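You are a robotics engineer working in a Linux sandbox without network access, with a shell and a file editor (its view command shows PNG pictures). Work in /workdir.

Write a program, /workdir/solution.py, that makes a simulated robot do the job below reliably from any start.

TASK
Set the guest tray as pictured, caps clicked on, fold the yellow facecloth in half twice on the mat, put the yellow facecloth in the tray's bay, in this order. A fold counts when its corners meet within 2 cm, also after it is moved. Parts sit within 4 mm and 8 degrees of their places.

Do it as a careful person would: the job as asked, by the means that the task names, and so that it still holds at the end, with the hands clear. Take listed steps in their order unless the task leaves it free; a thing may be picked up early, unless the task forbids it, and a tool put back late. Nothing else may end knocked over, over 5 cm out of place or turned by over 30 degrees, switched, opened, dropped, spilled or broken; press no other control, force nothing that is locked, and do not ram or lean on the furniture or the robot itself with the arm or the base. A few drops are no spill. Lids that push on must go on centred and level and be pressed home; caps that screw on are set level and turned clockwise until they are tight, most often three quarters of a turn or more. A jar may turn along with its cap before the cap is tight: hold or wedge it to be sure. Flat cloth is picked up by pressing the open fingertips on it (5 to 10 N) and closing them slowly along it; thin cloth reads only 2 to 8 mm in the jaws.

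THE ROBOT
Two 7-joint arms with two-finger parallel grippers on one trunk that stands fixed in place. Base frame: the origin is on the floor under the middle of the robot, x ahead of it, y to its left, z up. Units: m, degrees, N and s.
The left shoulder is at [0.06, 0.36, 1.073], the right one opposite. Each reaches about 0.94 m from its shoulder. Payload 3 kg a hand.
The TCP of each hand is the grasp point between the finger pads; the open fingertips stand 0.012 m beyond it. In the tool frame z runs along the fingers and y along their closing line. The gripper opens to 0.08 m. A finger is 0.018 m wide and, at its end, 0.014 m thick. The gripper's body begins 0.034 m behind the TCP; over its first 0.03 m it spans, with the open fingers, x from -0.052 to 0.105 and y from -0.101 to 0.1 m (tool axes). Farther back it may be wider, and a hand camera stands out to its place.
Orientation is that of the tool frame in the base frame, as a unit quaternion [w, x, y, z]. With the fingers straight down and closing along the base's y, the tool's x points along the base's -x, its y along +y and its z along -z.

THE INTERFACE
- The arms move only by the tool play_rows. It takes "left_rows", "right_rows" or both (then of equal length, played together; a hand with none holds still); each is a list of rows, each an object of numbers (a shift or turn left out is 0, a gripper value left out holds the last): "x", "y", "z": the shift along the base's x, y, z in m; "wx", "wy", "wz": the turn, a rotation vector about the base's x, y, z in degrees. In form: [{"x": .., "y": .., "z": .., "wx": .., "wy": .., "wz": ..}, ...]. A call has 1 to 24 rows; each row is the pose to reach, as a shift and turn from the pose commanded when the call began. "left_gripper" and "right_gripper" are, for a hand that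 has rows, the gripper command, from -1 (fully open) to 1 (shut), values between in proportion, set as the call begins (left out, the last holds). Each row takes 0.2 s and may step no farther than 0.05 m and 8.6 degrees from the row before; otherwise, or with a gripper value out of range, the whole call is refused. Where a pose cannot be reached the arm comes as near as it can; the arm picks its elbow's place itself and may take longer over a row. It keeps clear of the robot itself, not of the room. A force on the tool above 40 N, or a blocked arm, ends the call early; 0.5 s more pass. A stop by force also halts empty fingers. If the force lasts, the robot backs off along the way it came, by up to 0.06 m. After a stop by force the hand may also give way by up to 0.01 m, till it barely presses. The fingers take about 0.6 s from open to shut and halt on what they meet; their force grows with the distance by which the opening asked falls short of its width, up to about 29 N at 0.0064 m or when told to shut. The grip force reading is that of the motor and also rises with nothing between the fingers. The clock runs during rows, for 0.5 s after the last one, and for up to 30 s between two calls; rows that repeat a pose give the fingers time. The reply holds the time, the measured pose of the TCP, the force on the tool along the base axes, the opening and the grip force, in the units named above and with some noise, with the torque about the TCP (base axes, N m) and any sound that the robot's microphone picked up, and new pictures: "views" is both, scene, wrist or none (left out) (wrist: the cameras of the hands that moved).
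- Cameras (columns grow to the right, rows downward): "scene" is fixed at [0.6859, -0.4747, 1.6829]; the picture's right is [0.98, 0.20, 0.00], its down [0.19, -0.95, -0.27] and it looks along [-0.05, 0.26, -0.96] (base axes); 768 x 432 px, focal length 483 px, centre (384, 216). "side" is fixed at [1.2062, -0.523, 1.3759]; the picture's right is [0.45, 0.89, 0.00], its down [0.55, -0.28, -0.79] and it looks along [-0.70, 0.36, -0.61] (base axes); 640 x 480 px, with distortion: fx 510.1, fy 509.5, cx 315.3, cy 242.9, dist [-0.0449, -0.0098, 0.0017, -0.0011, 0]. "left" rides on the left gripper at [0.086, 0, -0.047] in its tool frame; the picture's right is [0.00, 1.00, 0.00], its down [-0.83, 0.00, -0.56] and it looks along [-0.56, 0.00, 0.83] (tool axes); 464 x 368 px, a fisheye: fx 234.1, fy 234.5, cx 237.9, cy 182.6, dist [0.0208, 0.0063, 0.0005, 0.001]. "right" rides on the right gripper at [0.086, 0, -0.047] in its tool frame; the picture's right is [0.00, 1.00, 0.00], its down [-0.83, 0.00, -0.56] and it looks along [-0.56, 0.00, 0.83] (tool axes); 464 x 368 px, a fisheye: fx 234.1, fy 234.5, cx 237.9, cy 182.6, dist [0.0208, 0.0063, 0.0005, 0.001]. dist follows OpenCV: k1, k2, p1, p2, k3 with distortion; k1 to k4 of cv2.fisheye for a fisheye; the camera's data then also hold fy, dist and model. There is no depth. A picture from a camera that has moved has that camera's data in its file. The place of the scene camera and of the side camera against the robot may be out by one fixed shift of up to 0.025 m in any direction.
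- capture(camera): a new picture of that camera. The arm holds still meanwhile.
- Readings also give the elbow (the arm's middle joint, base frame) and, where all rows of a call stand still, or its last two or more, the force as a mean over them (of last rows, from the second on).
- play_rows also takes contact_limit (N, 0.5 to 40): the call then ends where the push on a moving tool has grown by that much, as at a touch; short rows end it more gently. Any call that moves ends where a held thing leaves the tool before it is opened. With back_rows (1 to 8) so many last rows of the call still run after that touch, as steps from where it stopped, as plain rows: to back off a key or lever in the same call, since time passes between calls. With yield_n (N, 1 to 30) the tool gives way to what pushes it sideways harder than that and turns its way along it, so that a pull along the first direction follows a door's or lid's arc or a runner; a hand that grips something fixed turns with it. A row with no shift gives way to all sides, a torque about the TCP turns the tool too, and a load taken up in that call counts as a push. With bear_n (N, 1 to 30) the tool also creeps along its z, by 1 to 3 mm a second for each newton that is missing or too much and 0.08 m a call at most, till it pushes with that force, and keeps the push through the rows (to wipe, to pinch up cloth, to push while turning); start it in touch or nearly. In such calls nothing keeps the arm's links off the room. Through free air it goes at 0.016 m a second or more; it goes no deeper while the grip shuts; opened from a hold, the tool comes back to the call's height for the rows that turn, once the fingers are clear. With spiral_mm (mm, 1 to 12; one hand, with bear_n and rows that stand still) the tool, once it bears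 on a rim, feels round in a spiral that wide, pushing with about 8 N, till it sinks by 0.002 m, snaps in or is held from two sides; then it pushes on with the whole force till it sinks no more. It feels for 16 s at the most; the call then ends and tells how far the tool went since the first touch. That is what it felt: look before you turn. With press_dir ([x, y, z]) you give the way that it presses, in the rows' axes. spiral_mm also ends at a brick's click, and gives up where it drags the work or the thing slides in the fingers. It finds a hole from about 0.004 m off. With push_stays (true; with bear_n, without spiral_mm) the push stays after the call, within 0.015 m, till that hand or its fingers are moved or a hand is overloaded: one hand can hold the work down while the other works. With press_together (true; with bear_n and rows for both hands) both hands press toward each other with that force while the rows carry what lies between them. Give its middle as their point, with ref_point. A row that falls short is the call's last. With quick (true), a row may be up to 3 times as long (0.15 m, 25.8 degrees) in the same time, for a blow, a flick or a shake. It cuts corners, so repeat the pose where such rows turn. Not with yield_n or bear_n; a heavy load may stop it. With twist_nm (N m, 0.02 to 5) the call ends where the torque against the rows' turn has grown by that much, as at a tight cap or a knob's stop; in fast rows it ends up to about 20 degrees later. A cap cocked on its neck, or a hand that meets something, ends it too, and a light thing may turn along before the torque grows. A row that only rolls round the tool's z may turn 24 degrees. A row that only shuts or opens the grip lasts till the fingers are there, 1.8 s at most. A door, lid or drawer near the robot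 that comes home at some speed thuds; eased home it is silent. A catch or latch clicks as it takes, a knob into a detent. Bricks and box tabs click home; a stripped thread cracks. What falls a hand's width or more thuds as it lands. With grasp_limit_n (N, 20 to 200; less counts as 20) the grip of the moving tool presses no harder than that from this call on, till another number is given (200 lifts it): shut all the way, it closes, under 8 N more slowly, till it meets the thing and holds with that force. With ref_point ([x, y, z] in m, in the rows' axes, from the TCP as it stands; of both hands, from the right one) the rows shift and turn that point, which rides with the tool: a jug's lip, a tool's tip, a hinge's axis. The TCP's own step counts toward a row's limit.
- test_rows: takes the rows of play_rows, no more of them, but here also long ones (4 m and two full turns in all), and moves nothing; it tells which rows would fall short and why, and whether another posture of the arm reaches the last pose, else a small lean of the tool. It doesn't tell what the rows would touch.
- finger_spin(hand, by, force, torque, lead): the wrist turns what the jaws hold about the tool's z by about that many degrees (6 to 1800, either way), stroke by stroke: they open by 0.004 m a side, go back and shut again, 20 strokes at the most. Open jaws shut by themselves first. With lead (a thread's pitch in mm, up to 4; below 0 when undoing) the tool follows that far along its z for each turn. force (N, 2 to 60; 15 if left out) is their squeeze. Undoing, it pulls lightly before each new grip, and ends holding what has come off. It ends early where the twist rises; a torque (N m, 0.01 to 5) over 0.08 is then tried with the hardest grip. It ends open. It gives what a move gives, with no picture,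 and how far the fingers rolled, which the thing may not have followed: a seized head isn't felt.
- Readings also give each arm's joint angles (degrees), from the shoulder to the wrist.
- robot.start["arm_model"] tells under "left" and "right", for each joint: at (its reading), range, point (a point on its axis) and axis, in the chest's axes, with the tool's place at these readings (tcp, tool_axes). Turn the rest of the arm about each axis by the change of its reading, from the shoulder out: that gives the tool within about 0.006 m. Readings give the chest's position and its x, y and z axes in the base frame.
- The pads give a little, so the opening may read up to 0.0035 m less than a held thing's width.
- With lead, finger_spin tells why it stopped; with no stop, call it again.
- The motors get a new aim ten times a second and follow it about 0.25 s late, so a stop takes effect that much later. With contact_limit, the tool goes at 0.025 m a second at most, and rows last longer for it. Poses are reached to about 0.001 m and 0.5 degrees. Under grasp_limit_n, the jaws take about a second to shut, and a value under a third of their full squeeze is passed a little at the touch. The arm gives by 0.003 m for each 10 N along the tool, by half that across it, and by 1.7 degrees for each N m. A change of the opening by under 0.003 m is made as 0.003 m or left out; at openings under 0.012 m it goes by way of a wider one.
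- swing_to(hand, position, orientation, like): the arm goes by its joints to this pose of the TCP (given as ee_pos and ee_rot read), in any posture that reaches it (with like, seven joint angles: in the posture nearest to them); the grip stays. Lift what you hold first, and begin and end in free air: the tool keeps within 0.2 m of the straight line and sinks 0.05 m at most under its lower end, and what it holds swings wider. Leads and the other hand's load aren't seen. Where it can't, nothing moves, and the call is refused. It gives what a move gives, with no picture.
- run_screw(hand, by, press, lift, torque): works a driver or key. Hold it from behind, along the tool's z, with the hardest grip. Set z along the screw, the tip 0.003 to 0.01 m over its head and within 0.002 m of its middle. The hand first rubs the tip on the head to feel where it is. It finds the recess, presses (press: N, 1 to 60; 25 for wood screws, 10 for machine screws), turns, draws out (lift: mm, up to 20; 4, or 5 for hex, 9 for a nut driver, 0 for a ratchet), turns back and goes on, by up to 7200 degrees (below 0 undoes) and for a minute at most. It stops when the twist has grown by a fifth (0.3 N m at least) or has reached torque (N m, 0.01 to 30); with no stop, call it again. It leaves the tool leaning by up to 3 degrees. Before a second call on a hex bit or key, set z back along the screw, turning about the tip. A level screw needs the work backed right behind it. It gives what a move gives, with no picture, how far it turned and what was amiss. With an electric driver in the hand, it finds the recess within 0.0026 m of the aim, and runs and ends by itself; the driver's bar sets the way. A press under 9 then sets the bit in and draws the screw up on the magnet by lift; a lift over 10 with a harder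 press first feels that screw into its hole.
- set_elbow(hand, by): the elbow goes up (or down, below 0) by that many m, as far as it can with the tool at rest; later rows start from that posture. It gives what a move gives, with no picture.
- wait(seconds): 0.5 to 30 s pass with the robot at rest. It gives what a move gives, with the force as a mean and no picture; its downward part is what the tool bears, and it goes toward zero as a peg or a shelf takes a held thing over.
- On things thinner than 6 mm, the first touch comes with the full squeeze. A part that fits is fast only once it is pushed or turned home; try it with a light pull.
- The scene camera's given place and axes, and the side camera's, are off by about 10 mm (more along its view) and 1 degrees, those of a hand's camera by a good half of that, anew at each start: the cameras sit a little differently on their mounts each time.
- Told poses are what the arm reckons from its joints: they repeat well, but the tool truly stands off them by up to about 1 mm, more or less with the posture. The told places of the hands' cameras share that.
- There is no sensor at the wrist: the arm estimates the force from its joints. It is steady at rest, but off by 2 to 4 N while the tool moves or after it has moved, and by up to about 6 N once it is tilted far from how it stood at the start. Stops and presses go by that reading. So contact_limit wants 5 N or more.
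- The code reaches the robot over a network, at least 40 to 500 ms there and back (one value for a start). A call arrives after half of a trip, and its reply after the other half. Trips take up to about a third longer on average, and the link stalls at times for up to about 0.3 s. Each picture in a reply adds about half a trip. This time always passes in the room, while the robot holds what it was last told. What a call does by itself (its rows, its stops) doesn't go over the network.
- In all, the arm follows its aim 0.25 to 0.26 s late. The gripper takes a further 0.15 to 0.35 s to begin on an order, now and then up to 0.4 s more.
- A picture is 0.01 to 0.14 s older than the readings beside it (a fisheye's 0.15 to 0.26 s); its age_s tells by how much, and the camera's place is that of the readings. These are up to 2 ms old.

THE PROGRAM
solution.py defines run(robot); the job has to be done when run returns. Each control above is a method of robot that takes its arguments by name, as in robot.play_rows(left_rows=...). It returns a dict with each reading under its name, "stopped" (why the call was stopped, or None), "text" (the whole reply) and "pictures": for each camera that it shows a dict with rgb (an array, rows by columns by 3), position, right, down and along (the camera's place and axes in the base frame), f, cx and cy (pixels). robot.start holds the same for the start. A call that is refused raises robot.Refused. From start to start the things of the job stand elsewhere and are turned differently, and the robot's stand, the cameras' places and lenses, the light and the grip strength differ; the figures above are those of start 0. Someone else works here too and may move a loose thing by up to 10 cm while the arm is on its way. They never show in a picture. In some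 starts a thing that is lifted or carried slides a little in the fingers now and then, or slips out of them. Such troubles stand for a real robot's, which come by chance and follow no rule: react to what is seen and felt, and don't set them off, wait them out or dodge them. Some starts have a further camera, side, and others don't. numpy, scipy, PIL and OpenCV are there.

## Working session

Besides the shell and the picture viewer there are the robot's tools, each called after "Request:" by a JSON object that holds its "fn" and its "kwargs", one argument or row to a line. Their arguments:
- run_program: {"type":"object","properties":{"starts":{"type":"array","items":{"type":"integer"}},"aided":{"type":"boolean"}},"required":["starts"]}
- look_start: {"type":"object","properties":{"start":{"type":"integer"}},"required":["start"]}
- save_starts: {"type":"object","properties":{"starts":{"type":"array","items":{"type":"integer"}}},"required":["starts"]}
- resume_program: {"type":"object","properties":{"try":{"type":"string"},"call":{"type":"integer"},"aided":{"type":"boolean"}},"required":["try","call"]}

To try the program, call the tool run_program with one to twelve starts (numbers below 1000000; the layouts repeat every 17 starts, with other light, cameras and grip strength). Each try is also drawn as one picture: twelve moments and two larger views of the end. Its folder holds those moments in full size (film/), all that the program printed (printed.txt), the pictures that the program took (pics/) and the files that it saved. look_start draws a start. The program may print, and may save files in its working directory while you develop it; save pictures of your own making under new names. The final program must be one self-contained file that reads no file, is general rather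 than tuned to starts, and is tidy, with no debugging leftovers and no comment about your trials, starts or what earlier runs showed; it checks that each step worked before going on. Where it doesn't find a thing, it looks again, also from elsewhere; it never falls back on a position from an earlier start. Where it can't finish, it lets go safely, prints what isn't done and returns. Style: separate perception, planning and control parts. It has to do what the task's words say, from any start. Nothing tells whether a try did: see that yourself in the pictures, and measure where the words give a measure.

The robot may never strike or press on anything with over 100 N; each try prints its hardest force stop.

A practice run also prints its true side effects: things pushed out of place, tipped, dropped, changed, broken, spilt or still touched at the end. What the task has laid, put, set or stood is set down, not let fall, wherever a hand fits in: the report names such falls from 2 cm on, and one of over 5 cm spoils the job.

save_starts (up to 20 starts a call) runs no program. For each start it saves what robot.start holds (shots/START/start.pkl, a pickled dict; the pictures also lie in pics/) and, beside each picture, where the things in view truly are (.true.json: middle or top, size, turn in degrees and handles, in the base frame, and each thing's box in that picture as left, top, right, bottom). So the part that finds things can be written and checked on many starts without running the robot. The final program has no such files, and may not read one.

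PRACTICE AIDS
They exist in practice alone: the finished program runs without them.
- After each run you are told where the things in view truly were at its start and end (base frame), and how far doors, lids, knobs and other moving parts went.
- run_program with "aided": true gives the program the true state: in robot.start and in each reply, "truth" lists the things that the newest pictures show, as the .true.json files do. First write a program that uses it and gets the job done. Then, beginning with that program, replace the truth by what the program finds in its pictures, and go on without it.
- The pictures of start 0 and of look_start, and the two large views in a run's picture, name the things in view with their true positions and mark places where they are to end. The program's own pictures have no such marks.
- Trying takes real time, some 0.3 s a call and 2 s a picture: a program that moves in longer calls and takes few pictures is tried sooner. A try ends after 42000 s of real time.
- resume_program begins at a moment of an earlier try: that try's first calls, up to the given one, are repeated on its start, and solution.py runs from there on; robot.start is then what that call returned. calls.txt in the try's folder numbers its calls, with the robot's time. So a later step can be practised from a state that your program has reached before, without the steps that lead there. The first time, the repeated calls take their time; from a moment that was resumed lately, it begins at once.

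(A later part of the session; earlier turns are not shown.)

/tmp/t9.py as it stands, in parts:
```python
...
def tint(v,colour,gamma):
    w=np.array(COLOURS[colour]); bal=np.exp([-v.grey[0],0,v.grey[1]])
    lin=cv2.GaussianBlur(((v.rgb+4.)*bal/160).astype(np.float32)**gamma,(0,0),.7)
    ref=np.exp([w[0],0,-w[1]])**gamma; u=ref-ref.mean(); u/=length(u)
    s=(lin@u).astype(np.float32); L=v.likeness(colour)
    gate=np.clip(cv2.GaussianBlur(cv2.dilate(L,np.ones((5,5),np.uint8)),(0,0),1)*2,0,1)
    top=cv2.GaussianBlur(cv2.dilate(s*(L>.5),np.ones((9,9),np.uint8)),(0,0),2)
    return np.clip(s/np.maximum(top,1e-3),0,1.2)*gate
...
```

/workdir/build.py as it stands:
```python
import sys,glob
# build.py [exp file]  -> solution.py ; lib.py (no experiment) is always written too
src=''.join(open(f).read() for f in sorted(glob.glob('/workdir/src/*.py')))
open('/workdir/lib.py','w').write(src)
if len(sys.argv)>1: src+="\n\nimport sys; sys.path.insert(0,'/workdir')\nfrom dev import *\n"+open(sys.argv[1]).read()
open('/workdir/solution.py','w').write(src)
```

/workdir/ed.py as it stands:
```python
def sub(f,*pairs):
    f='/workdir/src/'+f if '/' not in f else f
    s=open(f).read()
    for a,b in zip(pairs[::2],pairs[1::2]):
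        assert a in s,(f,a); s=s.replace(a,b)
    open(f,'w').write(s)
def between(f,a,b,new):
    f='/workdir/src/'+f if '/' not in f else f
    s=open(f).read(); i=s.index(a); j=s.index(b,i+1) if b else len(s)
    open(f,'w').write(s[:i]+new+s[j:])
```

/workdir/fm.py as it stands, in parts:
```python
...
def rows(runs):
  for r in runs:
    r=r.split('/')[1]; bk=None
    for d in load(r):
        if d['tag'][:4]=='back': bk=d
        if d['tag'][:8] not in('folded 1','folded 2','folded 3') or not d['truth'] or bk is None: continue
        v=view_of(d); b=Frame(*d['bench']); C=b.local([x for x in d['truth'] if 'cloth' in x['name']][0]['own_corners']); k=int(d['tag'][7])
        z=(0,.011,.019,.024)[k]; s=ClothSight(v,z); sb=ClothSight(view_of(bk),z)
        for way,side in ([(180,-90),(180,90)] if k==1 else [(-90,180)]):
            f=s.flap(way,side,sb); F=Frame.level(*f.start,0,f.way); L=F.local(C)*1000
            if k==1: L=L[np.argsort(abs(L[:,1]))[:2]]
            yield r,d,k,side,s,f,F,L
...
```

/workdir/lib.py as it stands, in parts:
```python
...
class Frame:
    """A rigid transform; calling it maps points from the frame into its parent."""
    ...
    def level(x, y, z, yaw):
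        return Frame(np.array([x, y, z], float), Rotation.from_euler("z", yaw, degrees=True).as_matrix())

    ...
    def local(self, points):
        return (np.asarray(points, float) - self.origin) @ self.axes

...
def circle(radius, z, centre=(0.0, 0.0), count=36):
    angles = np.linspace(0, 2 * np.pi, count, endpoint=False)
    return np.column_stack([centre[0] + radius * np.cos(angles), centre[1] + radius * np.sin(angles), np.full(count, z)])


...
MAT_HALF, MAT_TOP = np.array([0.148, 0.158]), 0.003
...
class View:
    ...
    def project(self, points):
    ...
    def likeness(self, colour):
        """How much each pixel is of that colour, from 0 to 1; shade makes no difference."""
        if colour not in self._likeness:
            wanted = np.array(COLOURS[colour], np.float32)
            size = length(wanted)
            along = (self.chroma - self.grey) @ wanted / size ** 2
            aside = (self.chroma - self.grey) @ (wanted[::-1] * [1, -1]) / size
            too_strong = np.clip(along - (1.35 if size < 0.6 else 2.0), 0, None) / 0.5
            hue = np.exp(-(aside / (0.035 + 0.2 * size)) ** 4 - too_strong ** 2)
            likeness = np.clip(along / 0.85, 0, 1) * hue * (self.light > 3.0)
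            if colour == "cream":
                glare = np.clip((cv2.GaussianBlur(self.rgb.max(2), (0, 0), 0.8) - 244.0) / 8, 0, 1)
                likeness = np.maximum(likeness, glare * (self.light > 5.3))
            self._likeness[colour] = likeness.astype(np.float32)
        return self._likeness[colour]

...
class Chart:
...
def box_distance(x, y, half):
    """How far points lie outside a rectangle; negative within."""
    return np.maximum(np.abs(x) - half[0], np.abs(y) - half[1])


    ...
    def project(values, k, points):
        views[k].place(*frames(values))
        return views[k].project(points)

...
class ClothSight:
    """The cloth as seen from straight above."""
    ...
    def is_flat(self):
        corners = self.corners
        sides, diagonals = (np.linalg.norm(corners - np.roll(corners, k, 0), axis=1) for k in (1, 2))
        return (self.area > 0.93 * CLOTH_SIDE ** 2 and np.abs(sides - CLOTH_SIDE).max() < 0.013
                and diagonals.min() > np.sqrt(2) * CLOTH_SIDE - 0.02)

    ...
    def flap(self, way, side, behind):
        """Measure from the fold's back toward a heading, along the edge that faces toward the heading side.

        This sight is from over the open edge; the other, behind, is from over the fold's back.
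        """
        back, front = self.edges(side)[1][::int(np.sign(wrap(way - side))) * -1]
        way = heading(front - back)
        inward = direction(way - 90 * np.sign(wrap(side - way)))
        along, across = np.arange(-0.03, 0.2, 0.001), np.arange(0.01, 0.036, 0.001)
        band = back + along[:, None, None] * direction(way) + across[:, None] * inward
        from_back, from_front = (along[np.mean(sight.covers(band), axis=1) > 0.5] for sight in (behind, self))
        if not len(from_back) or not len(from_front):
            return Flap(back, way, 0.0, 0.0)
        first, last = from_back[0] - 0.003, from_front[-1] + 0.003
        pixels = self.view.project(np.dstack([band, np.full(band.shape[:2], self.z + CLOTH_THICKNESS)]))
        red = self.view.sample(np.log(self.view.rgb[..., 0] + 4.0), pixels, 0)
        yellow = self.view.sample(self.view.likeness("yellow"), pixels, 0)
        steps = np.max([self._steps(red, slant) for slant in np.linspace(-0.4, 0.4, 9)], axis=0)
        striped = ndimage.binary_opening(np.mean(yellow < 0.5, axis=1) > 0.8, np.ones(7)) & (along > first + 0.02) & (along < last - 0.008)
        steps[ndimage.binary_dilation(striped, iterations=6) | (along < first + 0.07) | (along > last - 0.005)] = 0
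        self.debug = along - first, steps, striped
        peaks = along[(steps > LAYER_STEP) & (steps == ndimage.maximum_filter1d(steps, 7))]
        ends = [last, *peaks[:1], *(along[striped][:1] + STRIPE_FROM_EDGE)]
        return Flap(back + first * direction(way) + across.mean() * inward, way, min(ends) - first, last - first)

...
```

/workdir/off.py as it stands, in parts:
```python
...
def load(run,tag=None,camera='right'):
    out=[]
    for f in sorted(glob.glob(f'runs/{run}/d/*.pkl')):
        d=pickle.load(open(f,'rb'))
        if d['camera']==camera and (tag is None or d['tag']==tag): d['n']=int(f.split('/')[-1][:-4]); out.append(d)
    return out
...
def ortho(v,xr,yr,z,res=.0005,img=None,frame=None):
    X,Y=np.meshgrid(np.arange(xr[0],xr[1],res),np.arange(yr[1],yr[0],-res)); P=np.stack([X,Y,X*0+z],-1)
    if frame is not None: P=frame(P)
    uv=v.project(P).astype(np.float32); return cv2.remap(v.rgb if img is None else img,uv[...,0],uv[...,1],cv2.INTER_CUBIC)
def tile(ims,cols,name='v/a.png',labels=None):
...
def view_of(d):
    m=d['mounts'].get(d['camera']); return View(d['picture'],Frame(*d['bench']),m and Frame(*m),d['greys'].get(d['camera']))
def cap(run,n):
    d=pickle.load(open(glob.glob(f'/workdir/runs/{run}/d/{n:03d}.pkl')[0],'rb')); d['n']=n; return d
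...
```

View /workdir/v/a.png

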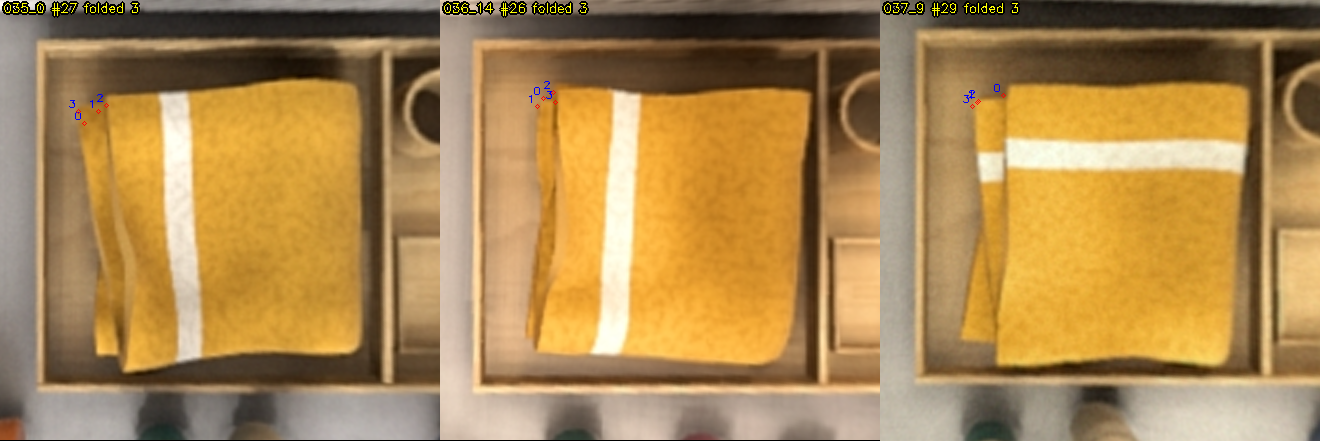

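```bash
cd /workdir
cat > lg.sh <<'EOF'
#!/bin/bash
# lg.sh RUN from to : log between two call numbers
awk -v a=$2 -v b=$3 '/^ #/{n=substr($1,2)+0} n>=a&&n<=b' runs/$1/log.txt | grep -v "^    miss" | sed "s/'right_gripper'/rg/;s/'left_gripper'/lg/;s/'//g" | cut -c1-${4:-210}
EOF
chmod +x lg.sh; ./lg.sh 033_start1 95 110; echo; ./lg.sh 033_start13 149 158; echo; ./lg.sh 033_start8 84 90
```

```text
 #95 n=15 t=231.0  l [0.3202, 0.4014, 1.0997] F[0.3, -1.7, -0.3] w29.8 g0  
> look 4
 #96 n=8 t=233.5 {rg: -1.0} r [0.4299, -0.078, 1.0165] F[-0.4, -1.3, -0.7] w79.9 g0  
 #97 capture right look 4
> CLOTH sight area 1.01 true [[-145, -144, 8], [-105, 103, 9], [148, 64, 10], [109, -179, 3]] open 1.0
 #98 test every row is in reach
 #99 test every row is in reach
> CLOTH before true [[-145, -144, 8], [-105, 103, 9], [148, 64, 10], [109, -179, 3]] open 1.0
 #100 n=1 t=236.2  r [0.4297, -0.0791, 1.0166] F[-1.1, -1.0, -0.4] w79.9 g0  
 #101 swing_to t=239.1 {hand: right, position: [0.49738921056821395, -0.026516207946746473, 0.99], orientation: [np.float64(0.0), np.float64(-0.6495218140544953), np.float64(0.760342957531243), np.float64(0.0)]
 #102 n=8 t=241.7 {rg: -0.1} r [0.5064, -0.2644, 1.0201] F[0.0, -1.3, 1.1] w44.0 g0  
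 #103 n=15 t=246.4 {lg: -0.1} l [0.5394, -0.0678, 1.02] F[0.5, -2.7, -0.9] w43.8 g0  
 #104 n=5 t=249.0  l [0.5385, -0.0694, 0.8251] F[0.8, -1.4, 0.0] w43.8 g0 r [0.5061, -0.2641, 0.8248] F[-1.5, -1.5, -1.0] w44.0 g0  
 #105 n=5 t=251.1  l [0.5383, -0.0688, 0.764] F[0.1, -1.4, 0.3] w43.8 g0 r [0.5057, -0.2644, 0.7651] F[-0.2, -0.9, -1.8] w44.0 g0  
 #106 n=7 t=253.5 {bear_n: 8} l [0.5384, -0.0688, 0.7583] F[-1.5, -0.6, 7.9] w43.8 g0 r [0.5059, -0.2644, 0.759] F[-3.1, -1.9, 8.9] w44.1 g0  
 #107 n=8 t=260.8 {rg: 1.0, lg: 1.0, bear_n: 8, grasp_limit_n: 29} l [0.5388, -0.0697, 0.7587] F[-0.4, -1.6, 8.0] w0.6 g3 r [0.5058, -0.2641, 0.7592] F[-3.6, -2.0, 8.1] w4.3 g28  
 #108 n=1 t=262.0  l [0.5388, -0.0697, 0.7587] F[-0.3, -1.7, 8.0] w0.6 g3 r [0.5058, -0.2641, 0.7591] F[-4.0, -2.3, 9.6] w4.3 g28  
> pinched (right, 0.0043, 0.0191) (left, 0.0006, 0.0187)
 #109 n=5 t=266.3 {rg: -0.5, lg: -0.5} l [0.5392, -0.0699, 0.76] F[0.7, -1.0, 1.4] w60.2 g0 r [0.5059, -0.2638, 0.7603] F[-0.2, -0.2, -0.4] w60.1 g0  
 #110 n=4 t=268.8  l [0.5395, -0.0689, 0.8065] F[-0.2, -2.4, -0.4] w60.2 g0 r [0.506, -0.2637, 0.8066] F[-0.2, 0.3, -0.6] w60.2 g0  

 #149 n=4 t=327.6 {rg: -1.0} r [0.5269, -0.0153, 1.0872] F[0.7, -0.8, -0.3] w79.9 g0  
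 #150 capture right look 2
> CLOTH sight area 1.02 true [[137, 102, 6], [157, -142, 4], [-98, -156, 8], [-112, 97, 6]] open 1.0
 #151 test every row is in reach
 #152 test every row is in reach
> CLOTH before true [[137, 102, 6], [157, -142, 4], [-98, -156, 8], [-112, 97, 6]] open 1.0
 #153 n=11 t=331.0 {rg: -0.1} r [0.543, -0.2334, 1.0204] F[-0.1, 0.2, 1.3] w43.9 g0  
 #154 n=19 t=335.4 {lg: -0.1} l [0.6784, -0.0812, 1.0198] F[-1.3, 0.3, -0.5] w44.6 g0  
 #155 n=5 t=337.2  l [0.6776, -0.0811, 0.8247] F[-0.3, 0.9, 0.7] w44.6 g0 r [0.543, -0.2329, 0.8248] F[0.3, 0.1, 0.1] w43.9 g0  
 #156 n=4 t=338.7  l [0.6777, -0.0814, 0.7845] F[-0.7, -0.4, -1.6] w44.6 g0 r [0.5439, -0.2339, 0.7856] F[1.4, 0.6, 3.0] w43.9 g0 STOP stopped in row 4 (right hand): the force on the tool passed its limit at 40
 #157 n=5 t=340.8 {rg: -0.5, lg: -0.5} l [0.6777, -0.0812, 0.785] F[-1.8, 0.1, -0.4] w60.5 g0 r [0.5434, -0.2337, 0.7857] F[0.6, 1.9, 1.3] w60.1 g0  stops so far: 1, the hardest at 40 N
 #158 n=4 t=342.2  l [0.6779, -0.0808, 0.8352] F[-2.0, -0.1, 0.0] w60.5 g0 r [0.5423, -0.234, 0.8353] F[0.7, 0.7, 0.1] w60.1 g0  stops so far: 1, the hardest at 40 N

 #84 n=15 t=171.7 {lg: -0.1} l [0.4388, 0.0492, 1.02] F[0.4, 1.9, 0.8] w43.7 g0  
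 #85 n=5 t=173.4  l [0.4383, 0.0494, 0.825] F[1.6, 2.5, 0.2] w43.7 g0 r [0.4889, -0.1641, 0.825] F[1.8, -0.1, -0.6] w43.6 g0  
 #86 n=3 t=174.6  l [0.4387, 0.0491, 0.7848] F[0.4, 0.8, 1.1] w43.7 g0 r [0.4889, -0.1636, 0.7852] F[0.3, 0.0, 1.5] w43.6 g0  
 #87 n=12 t=177.5 {bear_n: 8} l [0.4367, 0.0574, 0.7607] F[1.1, -0.7, 5.5] w43.7 g0 r [0.4895, -0.1641, 0.759] F[0.5, -1.4, 6.4] w43.7 g1  
 #88 n=8 t=178.8 {lg: 1.0, rg: 1.0, bear_n: 8, grasp_limit_n: 29} l [0.4349, 0.0574, 0.761] F[0.9, 0.2, 1.3] w4.1 g25 r [0.4879, -0.1637, 0.7595] F[0.5, 0.0, 2.6] w4.9 g26 STOP stopped in row 1 (right hand): th
 #89 n=1 t=179.5  l [0.4349, 0.0573, 0.7611] F[2.4, -1.1, 1.5] w4.0 g25 r [0.4879, -0.1637, 0.7592] F[2.1, 1.1, 3.6] w4.9 g25  stops so far: 1, the hardest at 54 N
> pinched (left, 0.004, 0.0211) (right, 0.0049, 0.0192)
 #90 n=11 t=183.1  l [0.6345, 0.01, 1.0503] F[-0.9, -1.4, -1.9] w4.0 g25 r [0.6361, -0.188, 1.0478] F[1.8, 0.8, -0.5] w4.5 g25  stops so far: 1, the hardest at 54 N
```

```bash
cd /workdir && cat > /tmp/t.py <<'EOF'
from off import *
ims=[];lab=[]
for s in (4,10,3,2):
    for d in load(f'033_start{s}'):
        if d['tag'][:4]!='look': continue
        S=ClothSight(view_of(d))
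        if S.area/.0625<.8: continue
        c=S.corners; sides,diag=(np.linalg.norm(c-np.roll(c,k,0),axis=1) for k in (1,2))
        print(s,d['n'],'%.2f'%(S.area/.0625),S.is_flat(),(sides*1000).round(),(diag*1000).round(),'off',round(box_distance(*c.T,MAT_HALF).max()*1000), (c.mean(0)*1000).round())
        if (s,len([l for l in lab if l.startswith('%d '%s)])) in [(4,0),(4,1),(4,2),(10,0),(10,1),(10,2),(3,0),(3,1),(2,0),(2,1)] or (s==10 and S.area/.0625>1.005):
            ims.append(ortho(S.view,(-.2,.2),(-.22,.18),.009,.0015)); lab.append('%d %d'%(s,d['n']))
tile(ims,6,labels=lab)
EOF
./py /tmp/t.py
```

```text
4 81 1.00 False [236. 248. 250. 251.] [351. 346. 351. 346.] off 1 [  9. -34.]
4 99 1.01 False [251. 250. 235. 255.] [349. 351. 349. 351.] off -6 [  3. -28.]
4 119 1.02 False [252. 252. 234. 252.] [350. 350. 350. 350.] off -9 [  6. -28.]
4 139 1.01 False [249. 252. 233. 254.] [348. 352. 348. 352.] off -9 [  8. -27.]
4 157 1.02 False [249. 254. 234. 252.] [348. 351. 348. 351.] off -10 [  7. -27.]
4 168 1.02 False [249. 257. 231. 254.] [349. 351. 349. 351.] off -11 [  7. -27.]
4 190 1.00 False [246. 246. 230. 254.] [352. 338. 352. 338.] off -4 [ -1. -34.]
4 210 1.02 False [251. 249. 236. 253.] [349. 351. 349. 351.] off 1 [ -2. -32.]
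4 229 1.01 False [249. 252. 233. 255.] [351. 348. 351. 348.] off -9 [  4. -28.]
4 249 1.02 False [249. 252. 234. 254.] [349. 350. 349. 350.] off -7 [  6. -29.]
4 268 1.01 False [248. 252. 249. 235.] [347. 348. 347. 348.] off -2 [ 18. -16.]
4 288 0.98 False [225. 256. 248. 234.] [335. 346. 335. 346.] off -2 [ 23. -14.]
4 306 1.00 True [251. 250. 242. 245.] [348. 350. 348. 350.] off -11 [ 13. -24.]
10 70 0.87 False [183. 263. 239. 250.] [317. 344. 317. 344.] off 0 [ -1. -13.]
10 91 0.84 False [167. 261. 240. 255.] [304. 347. 304. 347.] off -2 [-1. -8.]
10 112 0.85 False [171. 261. 242. 254.] [303. 352. 303. 352.] off -3 [ 1. -7.]
10 133 0.85 False [173. 260. 237. 255.] [304. 350. 304. 350.] off -2 [ 0. -8.]
10 154 0.84 False [171. 254. 243. 251.] [301. 347. 301. 347.] off -10 [ 1. -6.]
10 175 0.84 False [161. 255. 243. 253.] [300. 342. 300. 342.] off -9 [-2. -6.]
10 196 0.84 False [160. 258. 243. 253.] [301. 343. 301. 343.] off -8 [-1. -5.]
10 218 0.98 True [247. 243. 247. 241.] [345. 347. 345. 347.] off -12 [ 12. -24.]
10 287 1.01 False [249. 248. 236. 251.] [352. 343. 352. 343.] off -1 [ -1. -32.]
10 313 1.03 False [255. 250. 251. 234.] [351. 349. 351. 349.] off -11 [  0. -14.]
10 336 1.03 False [253. 253. 251. 236.] [349. 353. 349. 353.] off -10 [ -1. -14.]
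10 354 0.99 False [252. 248. 251. 209.] [334. 344. 334. 344.] off -11 [ -1. -14.]
10 377 1.00 False [247. 249. 247. 234.] [343. 349. 343. 349.] off -11 [  6. -13.]
10 403 0.99 True [250. 247. 237. 247.] [349. 345. 349. 345.] off -11 [ 13. -20.]
3 201 1.00 True [245. 240. 238. 252.] [342. 348. 342. 348.] off 21 [-16. -43.]
3 221 1.01 False [252. 251. 236. 253.] [352. 349. 352. 349.] off -8 [  7. -27.]
3 248 0.99 False [252. 256. 234. 243.] [345. 351. 345. 351.] off -11 [ 11. -24.]
3 272 1.02 True [249. 247. 250. 253.] [354. 351. 354. 351.] off -2 [  8. -30.]
3 338 1.02 True [249. 245. 249. 249.] [350. 351. 350. 351.] off 4 [  6. -31.]
2 63 0.83 False [281. 133. 247. 242.] [285. 351. 285. 351.] off 36 [ -4. -40.]
2 85 1.00 True [249. 245. 245. 247.] [352. 345. 352. 345.] off 21 [  5. -41.]
2 107 0.88 False [254. 222. 250. 213.] [338. 327. 338. 327.] off -6 [ -2. -24.]
2 131 1.01 True [247. 244. 247. 246.] [347. 349. 347. 349.] off 10 [ -5. -34.]
```

View /workdir/v/a.png

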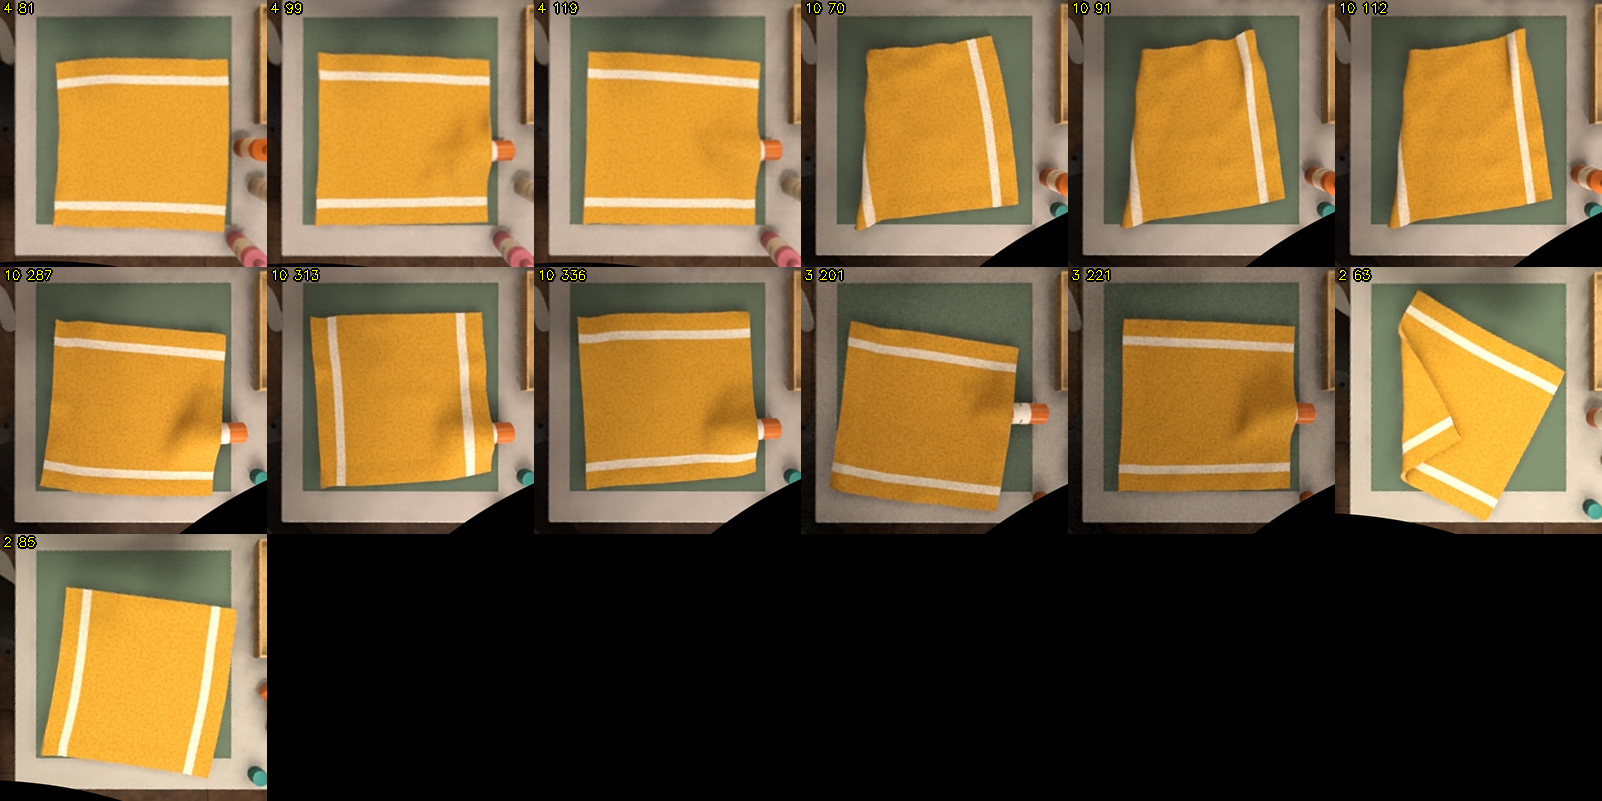

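```bash
cd /workdir && ./lg.sh 033_start10 91 96 260| grep -v "n=" ; ./lg.sh 033_start2 149 163 200 | grep -v "n="; ./lg.sh 033_start6 160 176 200 ; cat > /tmp/t.py <<'EOF'
from off import *
ims=[];lab=[]
for s,ns in((2,None),(6,(92,))):
    for d in load(f'033_start{s}'):
        if (ns and d['n'] in ns) or (not ns and d['n']>150):
            v=view_of(d); S=ClothSight(v,.011); im=v.rgb.copy()
            for p in v.project(np.column_stack([S.outline,np.full(len(S.outline),.011)])): cv2.circle(im,tuple(int(a) for a in p),1,(255,0,0),-1)
            ims.append(im); lab.append('%d %d'%(s,d['n']))
d=cap('033_start6',92); v=view_of(d); ims.append(v.likeness('yellow'));lab.append('')
d=[d for d in load('033_start6') if 155<d['n']<170][-1]; ims.append(ortho(view_of(d),(-.2,.2),(-.22,.18),.009,.0011));lab.append('')
tile(ims,4,labels=lab)
EOF
./py /tmp/t.py
```

```text
 #91 capture right look 3
> CLOTH sight area 0.84 true [[77, 130, 9], [123, -118, 6], [-120, -158, 14], [-42, 78, 6]] open 0.82
 #92 test left hand would fall short: row 2, 3 (row 2: the arm would meet the other arm; short by 0.006 m and 0.0 degrees; no clear posture reaches the last pos
 #93 test every row is in reach
> grip (left, [0.065, 0.117, 0.018, -79.397, -20.0, 0.0]) (right, [0.104, -0.103, 0.018, 100.603, 0.0, 0.0])
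> rank 1
 #149 capture right folded 1
> CLOTH fold1 area 0.45 true [[-99, -166, 25], [-70, 86, 29], [-99, 104, 8], [-124, -149, 12]] open 0.46
> flaps [111. 116.  26.] [117. 117.  24.]
> slide [-0.0305 -0.0022] 0.0101 [ 3.3987 -0.7062  7.    ]
> back 1
 #157 capture right back 1
 #159 capture right back 1
 #161 capture right back 1
 #163 capture right back 1
TROUBLE the cloth was not found
 #160 n=5 t=349.4  l [0.6108, -0.1453, 0.8243] F[0.5, 1.9, 0.0] w44.5 g0 r [0.4817, -0.2947, 0.8253] F[-0.1, -1.1, -0.5] w43.7 g0  
 #161 n=5 t=351.0  l [0.6109, -0.1457, 0.7646] F[-0.2, 1.1, 0.6] w44.5 g0 r [0.4805, -0.2937, 0.7648] F[0.0, -0.8, 1.2] w43.7 g0  
 #162 n=7 t=353.0 {bear_n: 8} l [0.6111, -0.1459, 0.7584] F[-1.8, 2.2, 8.9] w45.2 g2 r [0.4811, -0.2941, 0.7587] F[-1.1, -0.2, 7.8] w44.1 g1  
 #163 n=8 t=357.0 {rg: 1.0, lg: 1.0, bear_n: 8, grasp_limit_n: 29} l [0.6104, -0.1455, 0.7586] F[-2.6, 4.2, 8.5] w4.7 g26 r [0.4816, -0.2941, 0.759] F[-0.3, -0.1, 7.5] w4.7 g26  
 #164 n=1 t=357.8  l [0.6104, -0.1455, 0.7586] F[-2.6, 4.3, 8.7] w4.7 g26 r [0.4816, -0.2941, 0.7589] F[-0.4, -0.1, 7.5] w4.7 g26  
> pinched (right, 0.0047, 0.0189) (left, 0.0047, 0.0186)
 #165 n=17 t=361.7  l [0.4751, -0.0398, 0.7693] F[-2.6, -2.0, 1.3] w4.5 g26 r [0.3394, -0.1939, 0.7715] F[4.1, 3.2, 4.8] w4.7 g26  
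 #166 n=5 t=369.2 {rg: 0.25, lg: 0.25} l [0.4744, -0.0405, 0.7703] F[-0.7, 0.8, -0.3] w30.4 g0 r [0.3396, -0.1931, 0.7729] F[-0.4, -0.7, -1.2] w29.5 g0  
 #167 n=5 t=371.0  l [0.4517, -0.014, 0.8263] F[0.7, 1.5, -1.2] w30.4 g0 r [0.3135, -0.1709, 0.8267] F[0.5, -0.1, -0.5] w29.5 g0  
 #168 n=5 t=372.8  l [0.4497, -0.0158, 1.0196] F[-0.1, 1.3, -0.2] w30.4 g0 r [0.3149, -0.1682, 1.0203] F[1.2, -1.3, 0.2] w29.5 g0  
 #169 n=20 t=377.4  l [0.3195, 0.3999, 1.0999] F[0.7, 0.9, 0.7] w30.4 g0  
 #170 n=1 t=378.2  l [0.3196, 0.4001, 1.1003] F[0.0, 1.3, 1.2] w30.4 g0  
 #171 swing_to t=382.9 {hand: left, position: [0.6036744818161037, 0.4433748629213845, 0.99], orientation: [np.float64(0.0), np.float64(-0.07501380338766811), np.float64(0.9971824954848116), np.float6
 #172 n=8 t=385.2  l [0.3196, 0.4001, 1.0998] F[-0.4, 1.6, 1.0] w30.4 g0  
> back 1
 #173 n=20 t=389.9 {rg: -1.0} r [0.4996, -0.2018, 0.9368] F[1.0, -1.5, 0.5] w79.7 g0  
 #174 capture right back 1
 #175 n=11 t=392.9 {rg: -1.0} r [0.4866, -0.1579, 1.086] F[0.4, -0.8, 0.7] w79.7 g0  
 #176 n=11 t=395.7 {rg: -1.0} r [0.4682, -0.0957, 1.0862] F[0.4, -2.2, 0.4] w79.7 g0  Traceback (most recent call last):
  File "/tmp/t.py", line 10, in <module>
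    d=[d for d in load('033_start6') if 155<d['n']<170][-1]; ims.append(ortho(view_of(d),(-.2,.2),(-.22,.18),.009,.0011));lab.append('')
      ~~~~~~~~~~~~~~~~~~~~~~~~~~~~~~~~~~~~~~~~~~~~~~~~~^^^^
IndexError: list index out of range
```

View /workdir/v/a.png

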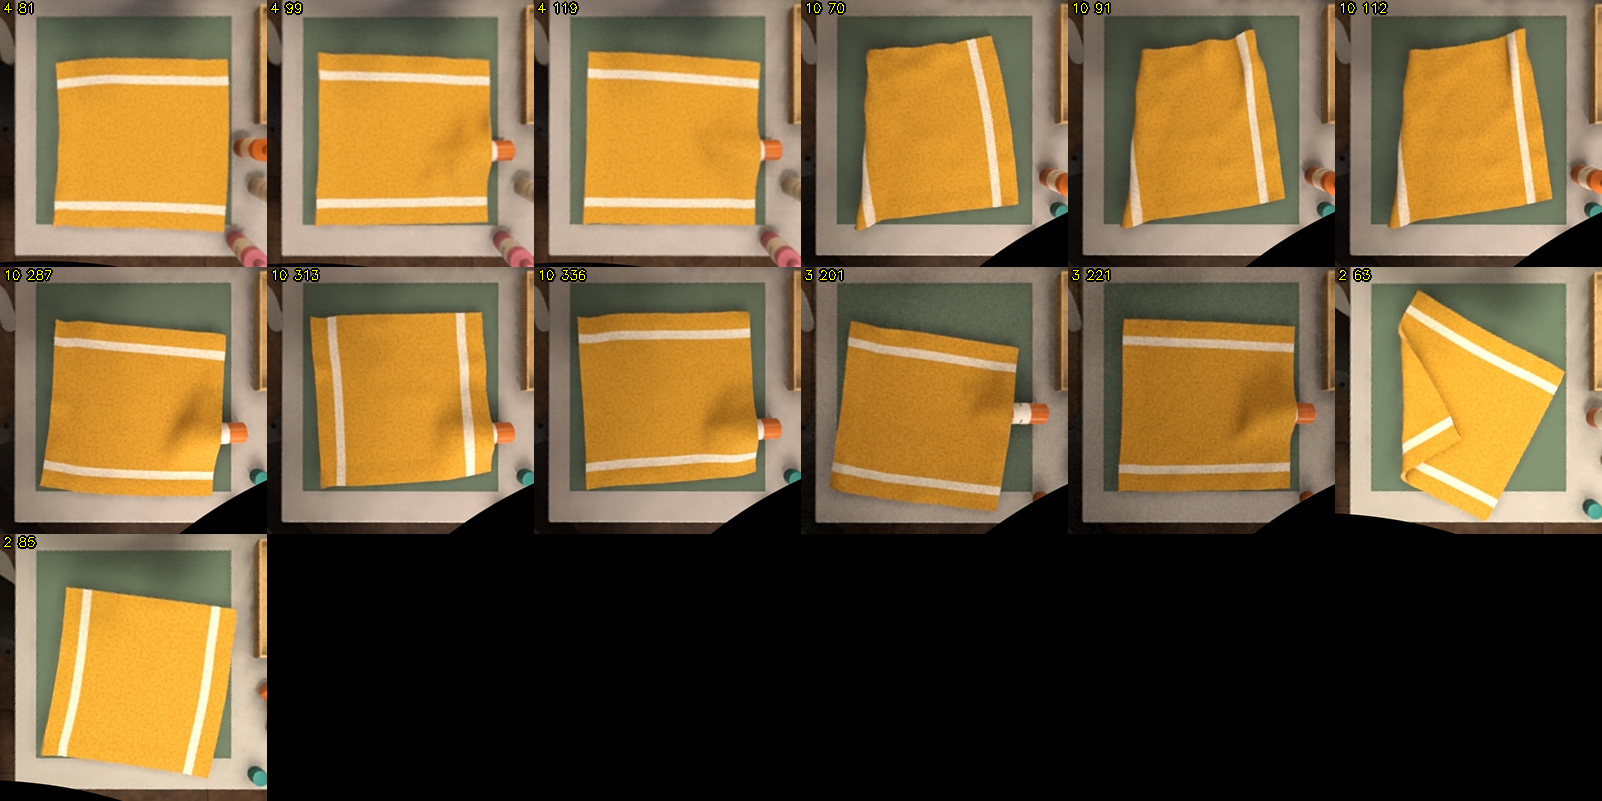

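```bash
cd /workdir && sed -i 's/155<d/140<d/' /tmp/t.py && ./py /tmp/t.py && ./lg.sh 033_start10 97 112 200 | grep -E "CLOTH|span"; ./lg.sh 033_start6 140 182 200 | grep -E "CLOTH"; ./lg.sh 033_start2 131 149 200 | grep -E "CLOTH|pinched|STOP"
```

```text
> CLOTH sight area 0.85 true [[82, 132, 12], [123, -118, 6], [-120, -158, 14], [-42, 78, 6]] open 0.82
> CLOTH hang true [[227, 116, 77], [218, -133, 52], [220, -158, 306], [224, 100, 297]] open 0.1
> CLOTH sight area 1.02 true [[135, 117, 6], [157, -127, 4], [-98, -157, 14], [-114, 98, 6]] open 0.98
> CLOTH before true [[135, 117, 6], [157, -127, 4], [-98, -157, 14], [-114, 98, 6]] open 0.98
> CLOTH fold1 area 0.52 true [[-143, 66, 7], [-103, -169, 5], [-74, -157, 6], [-105, 99, 6]] open 0.56
> CLOTH sight area 1.01 true [[113, -178, 3], [127, 80, 6], [-119, 102, 10], [-138, -150, 17]] open 1.0
> CLOTH before true [[113, -178, 3], [127, 80, 6], [-119, 102, 10], [-138, -150, 17]] open 1.0
> pinched (right, 0.0045, 0.0193) (left, 0.0047, 0.0198)
> CLOTH fold1 area 0.45 true [[-99, -166, 25], [-70, 86, 29], [-99, 104, 8], [-124, -149, 12]] open 0.46
```

View /workdir/v/a.png

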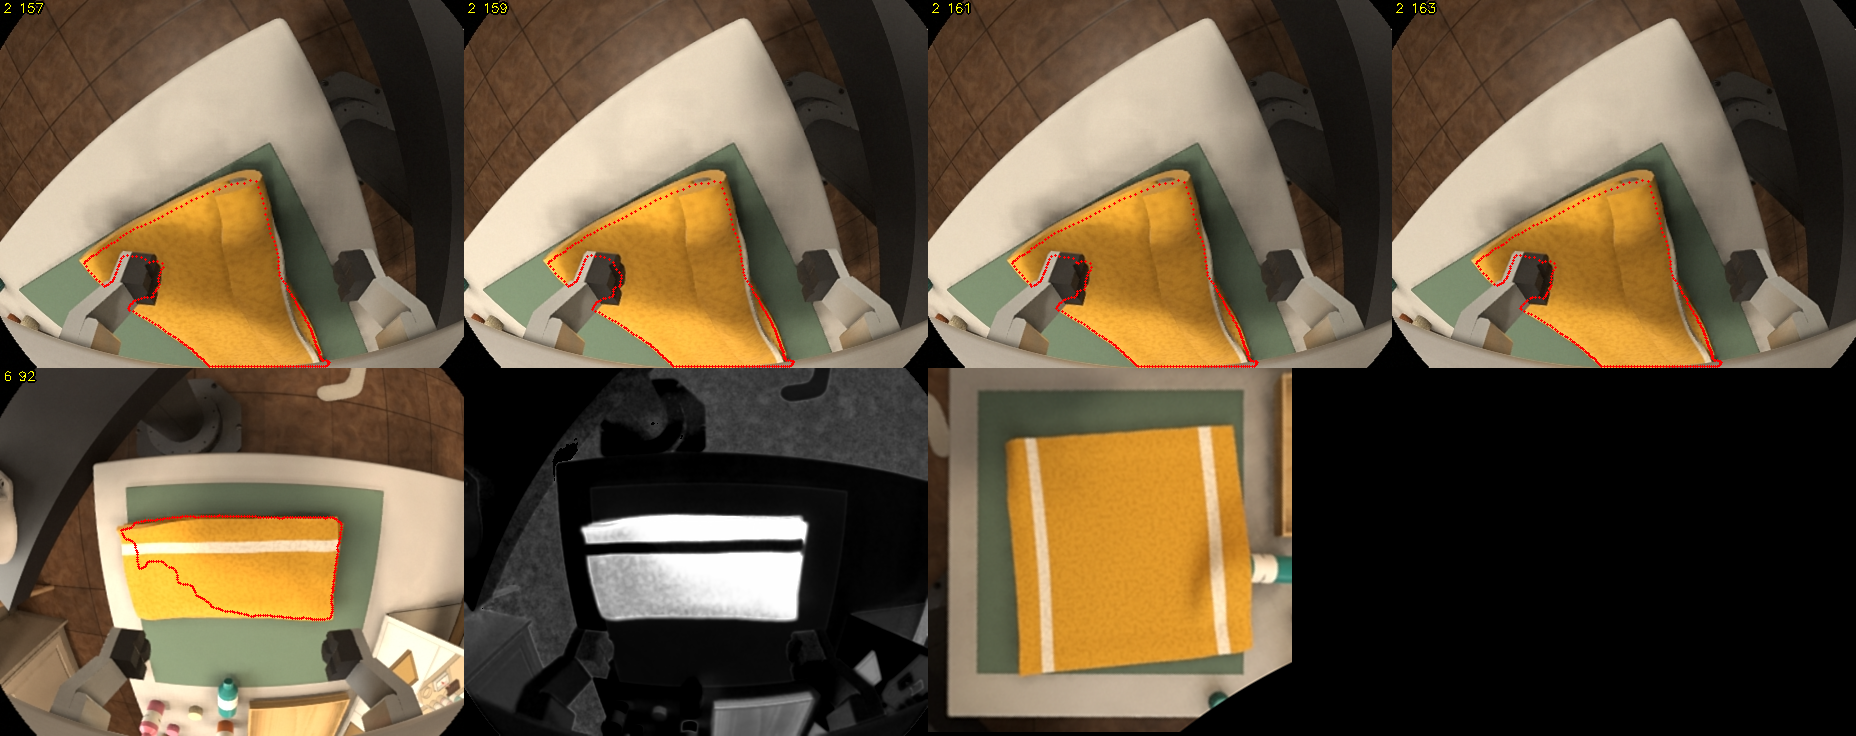

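```bash
cd /workdir && ./lg.sh 033_start2 150 160 420; ./lg.sh 033_start2 133 143 300; ./lg.sh 033_start10 94 110 200 | grep -E "CLOTH|span|STOP|pinched"; ./py -c "
from off import *
for n in (149,157): r=cap('033_start2',n)['reading']; print(r['right_joint angles'],r['right_elbow'])
import pickle; s=pickle.load(open('shots/2/start.pkl','rb')); print(s['arm_model']['right']['range'])"
```

```text
 #150 n=15 t=322.5 {rg: 1.0} r [0.3239, -0.2874, 0.8134] F[2.0, -1.1, 1.2] w0.0 g16  
 #151 n=5 t=324.1  r [0.3247, -0.2872, 0.7663] F[3.7, -2.1, 2.6] w0.0 g16  
 #152 n=5 t=325.8 {bear_n: 6} r [0.3246, -0.2872, 0.7651] F[3.4, -0.7, 7.0] w0.0 g16  
> slide [-0.0305 -0.0022] 0.0101 [ 3.3987 -0.7062  7.    ]
 #153 n=12 t=328.8 {bear_n: 6} r [0.2961, -0.2894, 0.7655] F[3.6, -2.2, 5.8] w0.0 g15  
 #154 n=3 t=329.9  r [0.2972, -0.2892, 0.787] F[3.1, -1.9, 0.9] w0.0 g16  right hand out of reach, approached as far as the arm can: row 2 (row 2: joint 4 at its end (1 is at the shoulder); short by 0.018 m and 0.0 degrees)
 #155 n=8 t=330.9 {rg: 1.0} r [0.2969, -0.2894, 0.7871] F[2.9, -2.3, 1.7] w0.0 g16  right hand out of reach, approached as far as the arm can: row 1 (row 1: joint 4 at its end (1 is at the shoulder); short by 0.026 m and 0.0 degrees)
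> back 1
 #156 n=15 t=332.2 {rg: -1.0} r [0.2969, -0.2894, 0.7871] F[2.9, -2.3, 1.7] w79.6 g0  right hand out of reach, approached as far as the arm can: row 1 (row 1: joint 4 at its end (1 is at the shoulder); short by 0.037 m and 0.0 degrees)
 #157 capture right back 1
 #158 n=15 t=333.4 {rg: -1.0} r [0.2969, -0.2894, 0.787] F[2.9, -2.3, 1.7] w79.6 g0  right hand out of reach, approached as far as the arm can: row 1 (row 1: joint 4 at its end (1 is at the shoulder); short by 0.037 m and 0.0 degrees)
 #159 capture right back 1
 #160 n=18 t=334.7 {rg: -1.0} r [0.2969, -0.2894, 0.787] F[2.9, -2.3, 1.7] w79.6 g0  right hand out of reach, approached as far as the arm can: row 1 (row 1: joint 4 at its end (1 is at the shoulder); short by 0.037 m and 0.0 degrees)
 #133 test every row is in reach
> CLOTH before true [[113, -178, 3], [127, 80, 6], [-119, 102, 10], [-138, -150, 17]] open 1.0
 #134 n=7 t=283.1 {rg: -0.1} r [0.5079, -0.3104, 1.0193] F[1.9, -2.1, 1.5] w45.0 g0  
 #135 n=14 t=286.5 {lg: -0.1} l [0.5251, -0.1057, 1.0204] F[-1.4, 0.7, 1.9] w44.5 g0  
 #136 n=5 t=288.2  l [0.5242, -0.1047, 0.8254] F[0.3, 1.7, -0.1] w44.5 g0 r [0.5075, -0.3097, 0.8244] F[2.7, -1.5, -0.7] w45.0 g0  
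 #137 n=5 t=289.8  l [0.5243, -0.1045, 0.7654] F[1.5, 1.0, 1.2] w44.5 g0 r [0.5071, -0.3098, 0.7643] F[1.9, -2.4, 2.5] w45.0 g0  
 #138 n=7 t=291.9 {bear_n: 8} l [0.5245, -0.1048, 0.7598] F[0.9, 3.0, 7.7] w44.3 g0 r [0.5078, -0.3101, 0.7587] F[0.1, -1.7, 8.0] w43.9 g0  
 #139 n=8 t=296.5 {rg: 1.0, lg: 1.0, bear_n: 8, grasp_limit_n: 29} l [0.5233, -0.1053, 0.7598] F[-2.4, 1.8, 6.7] w4.7 g25 r [0.5071, -0.3099, 0.7593] F[-1.3, 1.1, 6.6] w4.5 g26  
 #140 n=1 t=297.3  l [0.5233, -0.1053, 0.7598] F[-2.4, 1.7, 6.8] w4.7 g26 r [0.5071, -0.3099, 0.7593] F[-1.5, 1.0, 6.9] w4.5 g27  
> pinched (right, 0.0045, 0.0193) (left, 0.0047, 0.0198)
 #141 n=17 t=301.4  l [0.3532, -0.099, 0.7712] F[-1.2, -0.9, 5.1] w4.5 g25 r [0.3383, -0.3025, 0.7706] F[3.4, -1.3, 2.3] w4.1 g26  
 #142 n=5 t=304.5 {rg: 0.25, lg: 0.25} l [0.3533, -0.0996, 0.7723] F[-0.9, -0.6, -1.3] w29.5 g0 r [0.338, -0.3023, 0.7699] F[2.1, -0.7, 1.6] w30.1 g0  
 #143 n=5 t=306.1  l [0.3183, -0.0991, 0.8277] F[-0.3, -0.4, -1.1] w29.5 g0 r [0.302, -0.3025, 0.8256] F[2.2, -2.0, 0.0] w30.2 g0  
> pinched (left, 0.0073, 0.023) (right, 0.0, 0.0454)
> pinched (right, 0.0, 0.0458)
[5.5, -17.7, 23.1, 155.9, 18.1, 60.1, 14.8] [0.033, -0.3301, 1.397]
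[-13.1, 3.1, 22.4, 173.7, -42.4, 13.3, -8.8] [0.158, -0.351, 1.3839]
[[-164.0, 164.0], [-99.0, 99.0], [-164.0, 164.0], [6.0, 174.0], [-164.0, 164.0], [-33.0, 179.0], [-209.0, 119.0]]
```

```bash
cd /workdir && cat > /tmp/e.py <<'EOF'
from ed import *
sub('b_view.py','''            along = (self.chroma - self.grey) @ wanted / size ** 2
            aside = (self.chroma - self.grey) @ (wanted[::-1] * [1, -1]) / size
''','''            tint = self.chroma - self.grey
            if colour == "yellow":
                burnt_out = cv2.GaussianBlur(self.rgb[..., 0], (0, 0), 0.8) > 248
                tint[..., 0] = np.where(burnt_out, np.maximum(tint[..., 0], tint[..., 1] * wanted[0] / wanted[1]), tint[..., 0])
            along = tint @ wanted / size ** 2
            aside = tint @ (wanted[::-1] * [1, -1]) / size
''')
EOF
./py /tmp/e.py; python build.py; cat > /tmp/t.py <<'EOF'
from fm import *
import lib,inspect,textwrap
src=textwrap.dedent(inspect.getsource(ClothSight.flap)).replace('np.arange(0.01, 0.036','np.arange(0.02, 0.046'); exec(src,lib.__dict__)
for r in sorted(glob.glob('runs/033_*')):
    r=r[5:]; bk=None
    for d in load(r):
        if d['tag'][:4]=='back': bk=d
        if d['tag']!='folded 1': continue
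        b=Frame(*d['bench']); C=b.local([x for x in d['truth'] if 'cloth' in x['name']][0]['own_corners'])
        s=ClothSight(view_of(d),.011); sb=ClothSight(view_of(bk),.011); box=sorted(cv2.minAreaRect(s.outline.astype(np.float32))[1]); out=[]
        for side in(-90,90):
            f=s.flap(180,side,sb); g=lib.flap(s,180,side,sb); L=Frame.level(*f.start,0,f.way).local(C)*1000; L=L[np.argsort(abs(L[:,1]))[:2]]; L=L[np.argsort(L[:,1])]
            out.append('%s d%s %.0f/%.0f %.0f/%.0f'%(L[:,0].round(),(L[1]-L[0])[:2].round(),f.top*1000,f.whole*1000,g.top*1000,g.whole*1000))
        print(r[9:],d['n'],'a%.2f fill %.2f'%(s.area/.0625,s.area/np.prod(box)),(np.array(box)*1000).round(),*out,sep=' | ')
EOF
./py /tmp/t.py | tr -d '.'
```

```text
0 | 105 | a052 fill 093 | [133 261] | [126 124] d[-2  5] 121/126 122/131 | [124 125] d[ 1 11] 129/129 122/128
1 | 116 | a094 fill 090 | [250 263] | [254   2] d[-252   16] 71/213 71/214 | [ -1 247] d[248   3] 70/210 71/211
1 | 136 | a052 fill 092 | [132 265] | [130 126] d[-3 15] 125/130 125/130 | [120 132] d[13 15] 123/134 129/134
10 | 242 | a051 fill 093 | [130 262] | [131 121] d[-10   8] 119/129 120/129 | [120 125] d[ 5 13] 122/129 121/128
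10 | 424 | a051 fill 092 | [133 262] | [131 118] d[-13   8] 118/131 120/132 | [125 133] d[ 7 12] 128/133 127/132
11 | 117 | a050 fill 091 | [132 260] | [131 128] d[-4  6] 125/130 125/130 | [126 131] d[ 5 11] 128/133 128/133
11 | 158 | a051 fill 093 | [132 261] | [133 128] d[-4 10] 126/131 125/130 | [123 131] d[ 9 14] 127/132 128/133
12 | 91 | a050 fill 086 | [139 262] | [130 130] d[-0  9] 125/130 126/131 | [129 134] d[ 5 12] 131/133 131/133
12 | 152 | a052 fill 093 | [132 263] | [133 130] d[-3  9] 126/132 125/131 | [116 130] d[14 14] 128/133 130/132
13 | 96 | a051 fill 092 | [134 261] | [130 130] d[ 0 10] 126/131 126/131 | [120 133] d[13 19] 121/133 128/133
13 | 107 | a052 fill 091 | [136 263] | [130 130] d[-0 10] 127/132 127/132 | [117 136] d[19 19] 121/136 130/135
13 | 164 | a096 fill 095 | [250 253] | [254  -2] d[-256    2] 66/213 67/214 | [255   6] d[-249    4] 69/215 68/214
14 | 144 | a052 fill 095 | [131 261] | [130 126] d[-4  6] 122/131 123/131 | [118 130] d[12 10] 127/132 126/131
2 | 149 | a045 fill 091 | [114 269] | [116  92] d[-24  19] 111/116 110/117 | [113  83] d[-30  15] 117/117 117/117
3 | 293 | a053 fill 092 | [135 265] | [133 123] d[-9 13] 121/131 122/133 | [119 135] d[16 18] 120/135 130/135
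3 | 304 | a053 fill 090 | [139 266] | [134 125] d[-9 14] 122/132 122/132 | [111 142] d[31 16] 139/141 138/139
3 | 315 | a052 fill 093 | [133 264] | [134 124] d[-9 12] 122/132 123/134 | [123 132] d[10 12] 129/132 127/132
3 | 360 | a052 fill 093 | [132 263] | [131 132] d[ 1 11] 127/132 126/131 | [121 133] d[12 15] 127/132 127/132
4 | 324 | a052 fill 093 | [131 264] | [132 126] d[-6  8] 127/132 126/131 | [122 126] d[ 3 11] 124/129 122/127
6 | 92 | a051 fill 092 | [132 263] | [129 128] d[-1  6] 126/131 127/132 | [125 132] d[ 7 11] 128/133 127/132
6 | 180 | a054 fill 087 | [147 265] | [113 143] d[30  9] 136/141 133/138 | [107 149] d[41 28] 108/116 105/148
6 | 200 | a052 fill 084 | [144 270] | [116 130] d[14 14] 129/129 123/128 | [ 75 149] d[74 15] 142/142 134/139
6 | 215 | a055 fill 087 | [147 266] | [120 132] d[13 14] 128/133 127/132 | [ 87 153] d[67 13] 147/152 148/148
6 | 226 | a052 fill 092 | [134 264] | [119 132] d[12 13] 128/133 130/131 | [ 84 128] d[44  9] 131/131 129/129
8 | 117 | a052 fill 090 | [140 260] | [120 129] d[10 10] 125/130 126/131 | [110 140] d[30 21] 141/141 134/140
8 | 126 | a052 fill 092 | [134 264] | [121 132] d[11  9] 127/132 127/132 | [118 125] d[ 8 13] 128/128 128/128
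8 | 167 | a052 fill 092 | [132 266] | [132 129] d[-4 12] 125/131 125/131 | [115 128] d[12 15] 126/131 126/131
```

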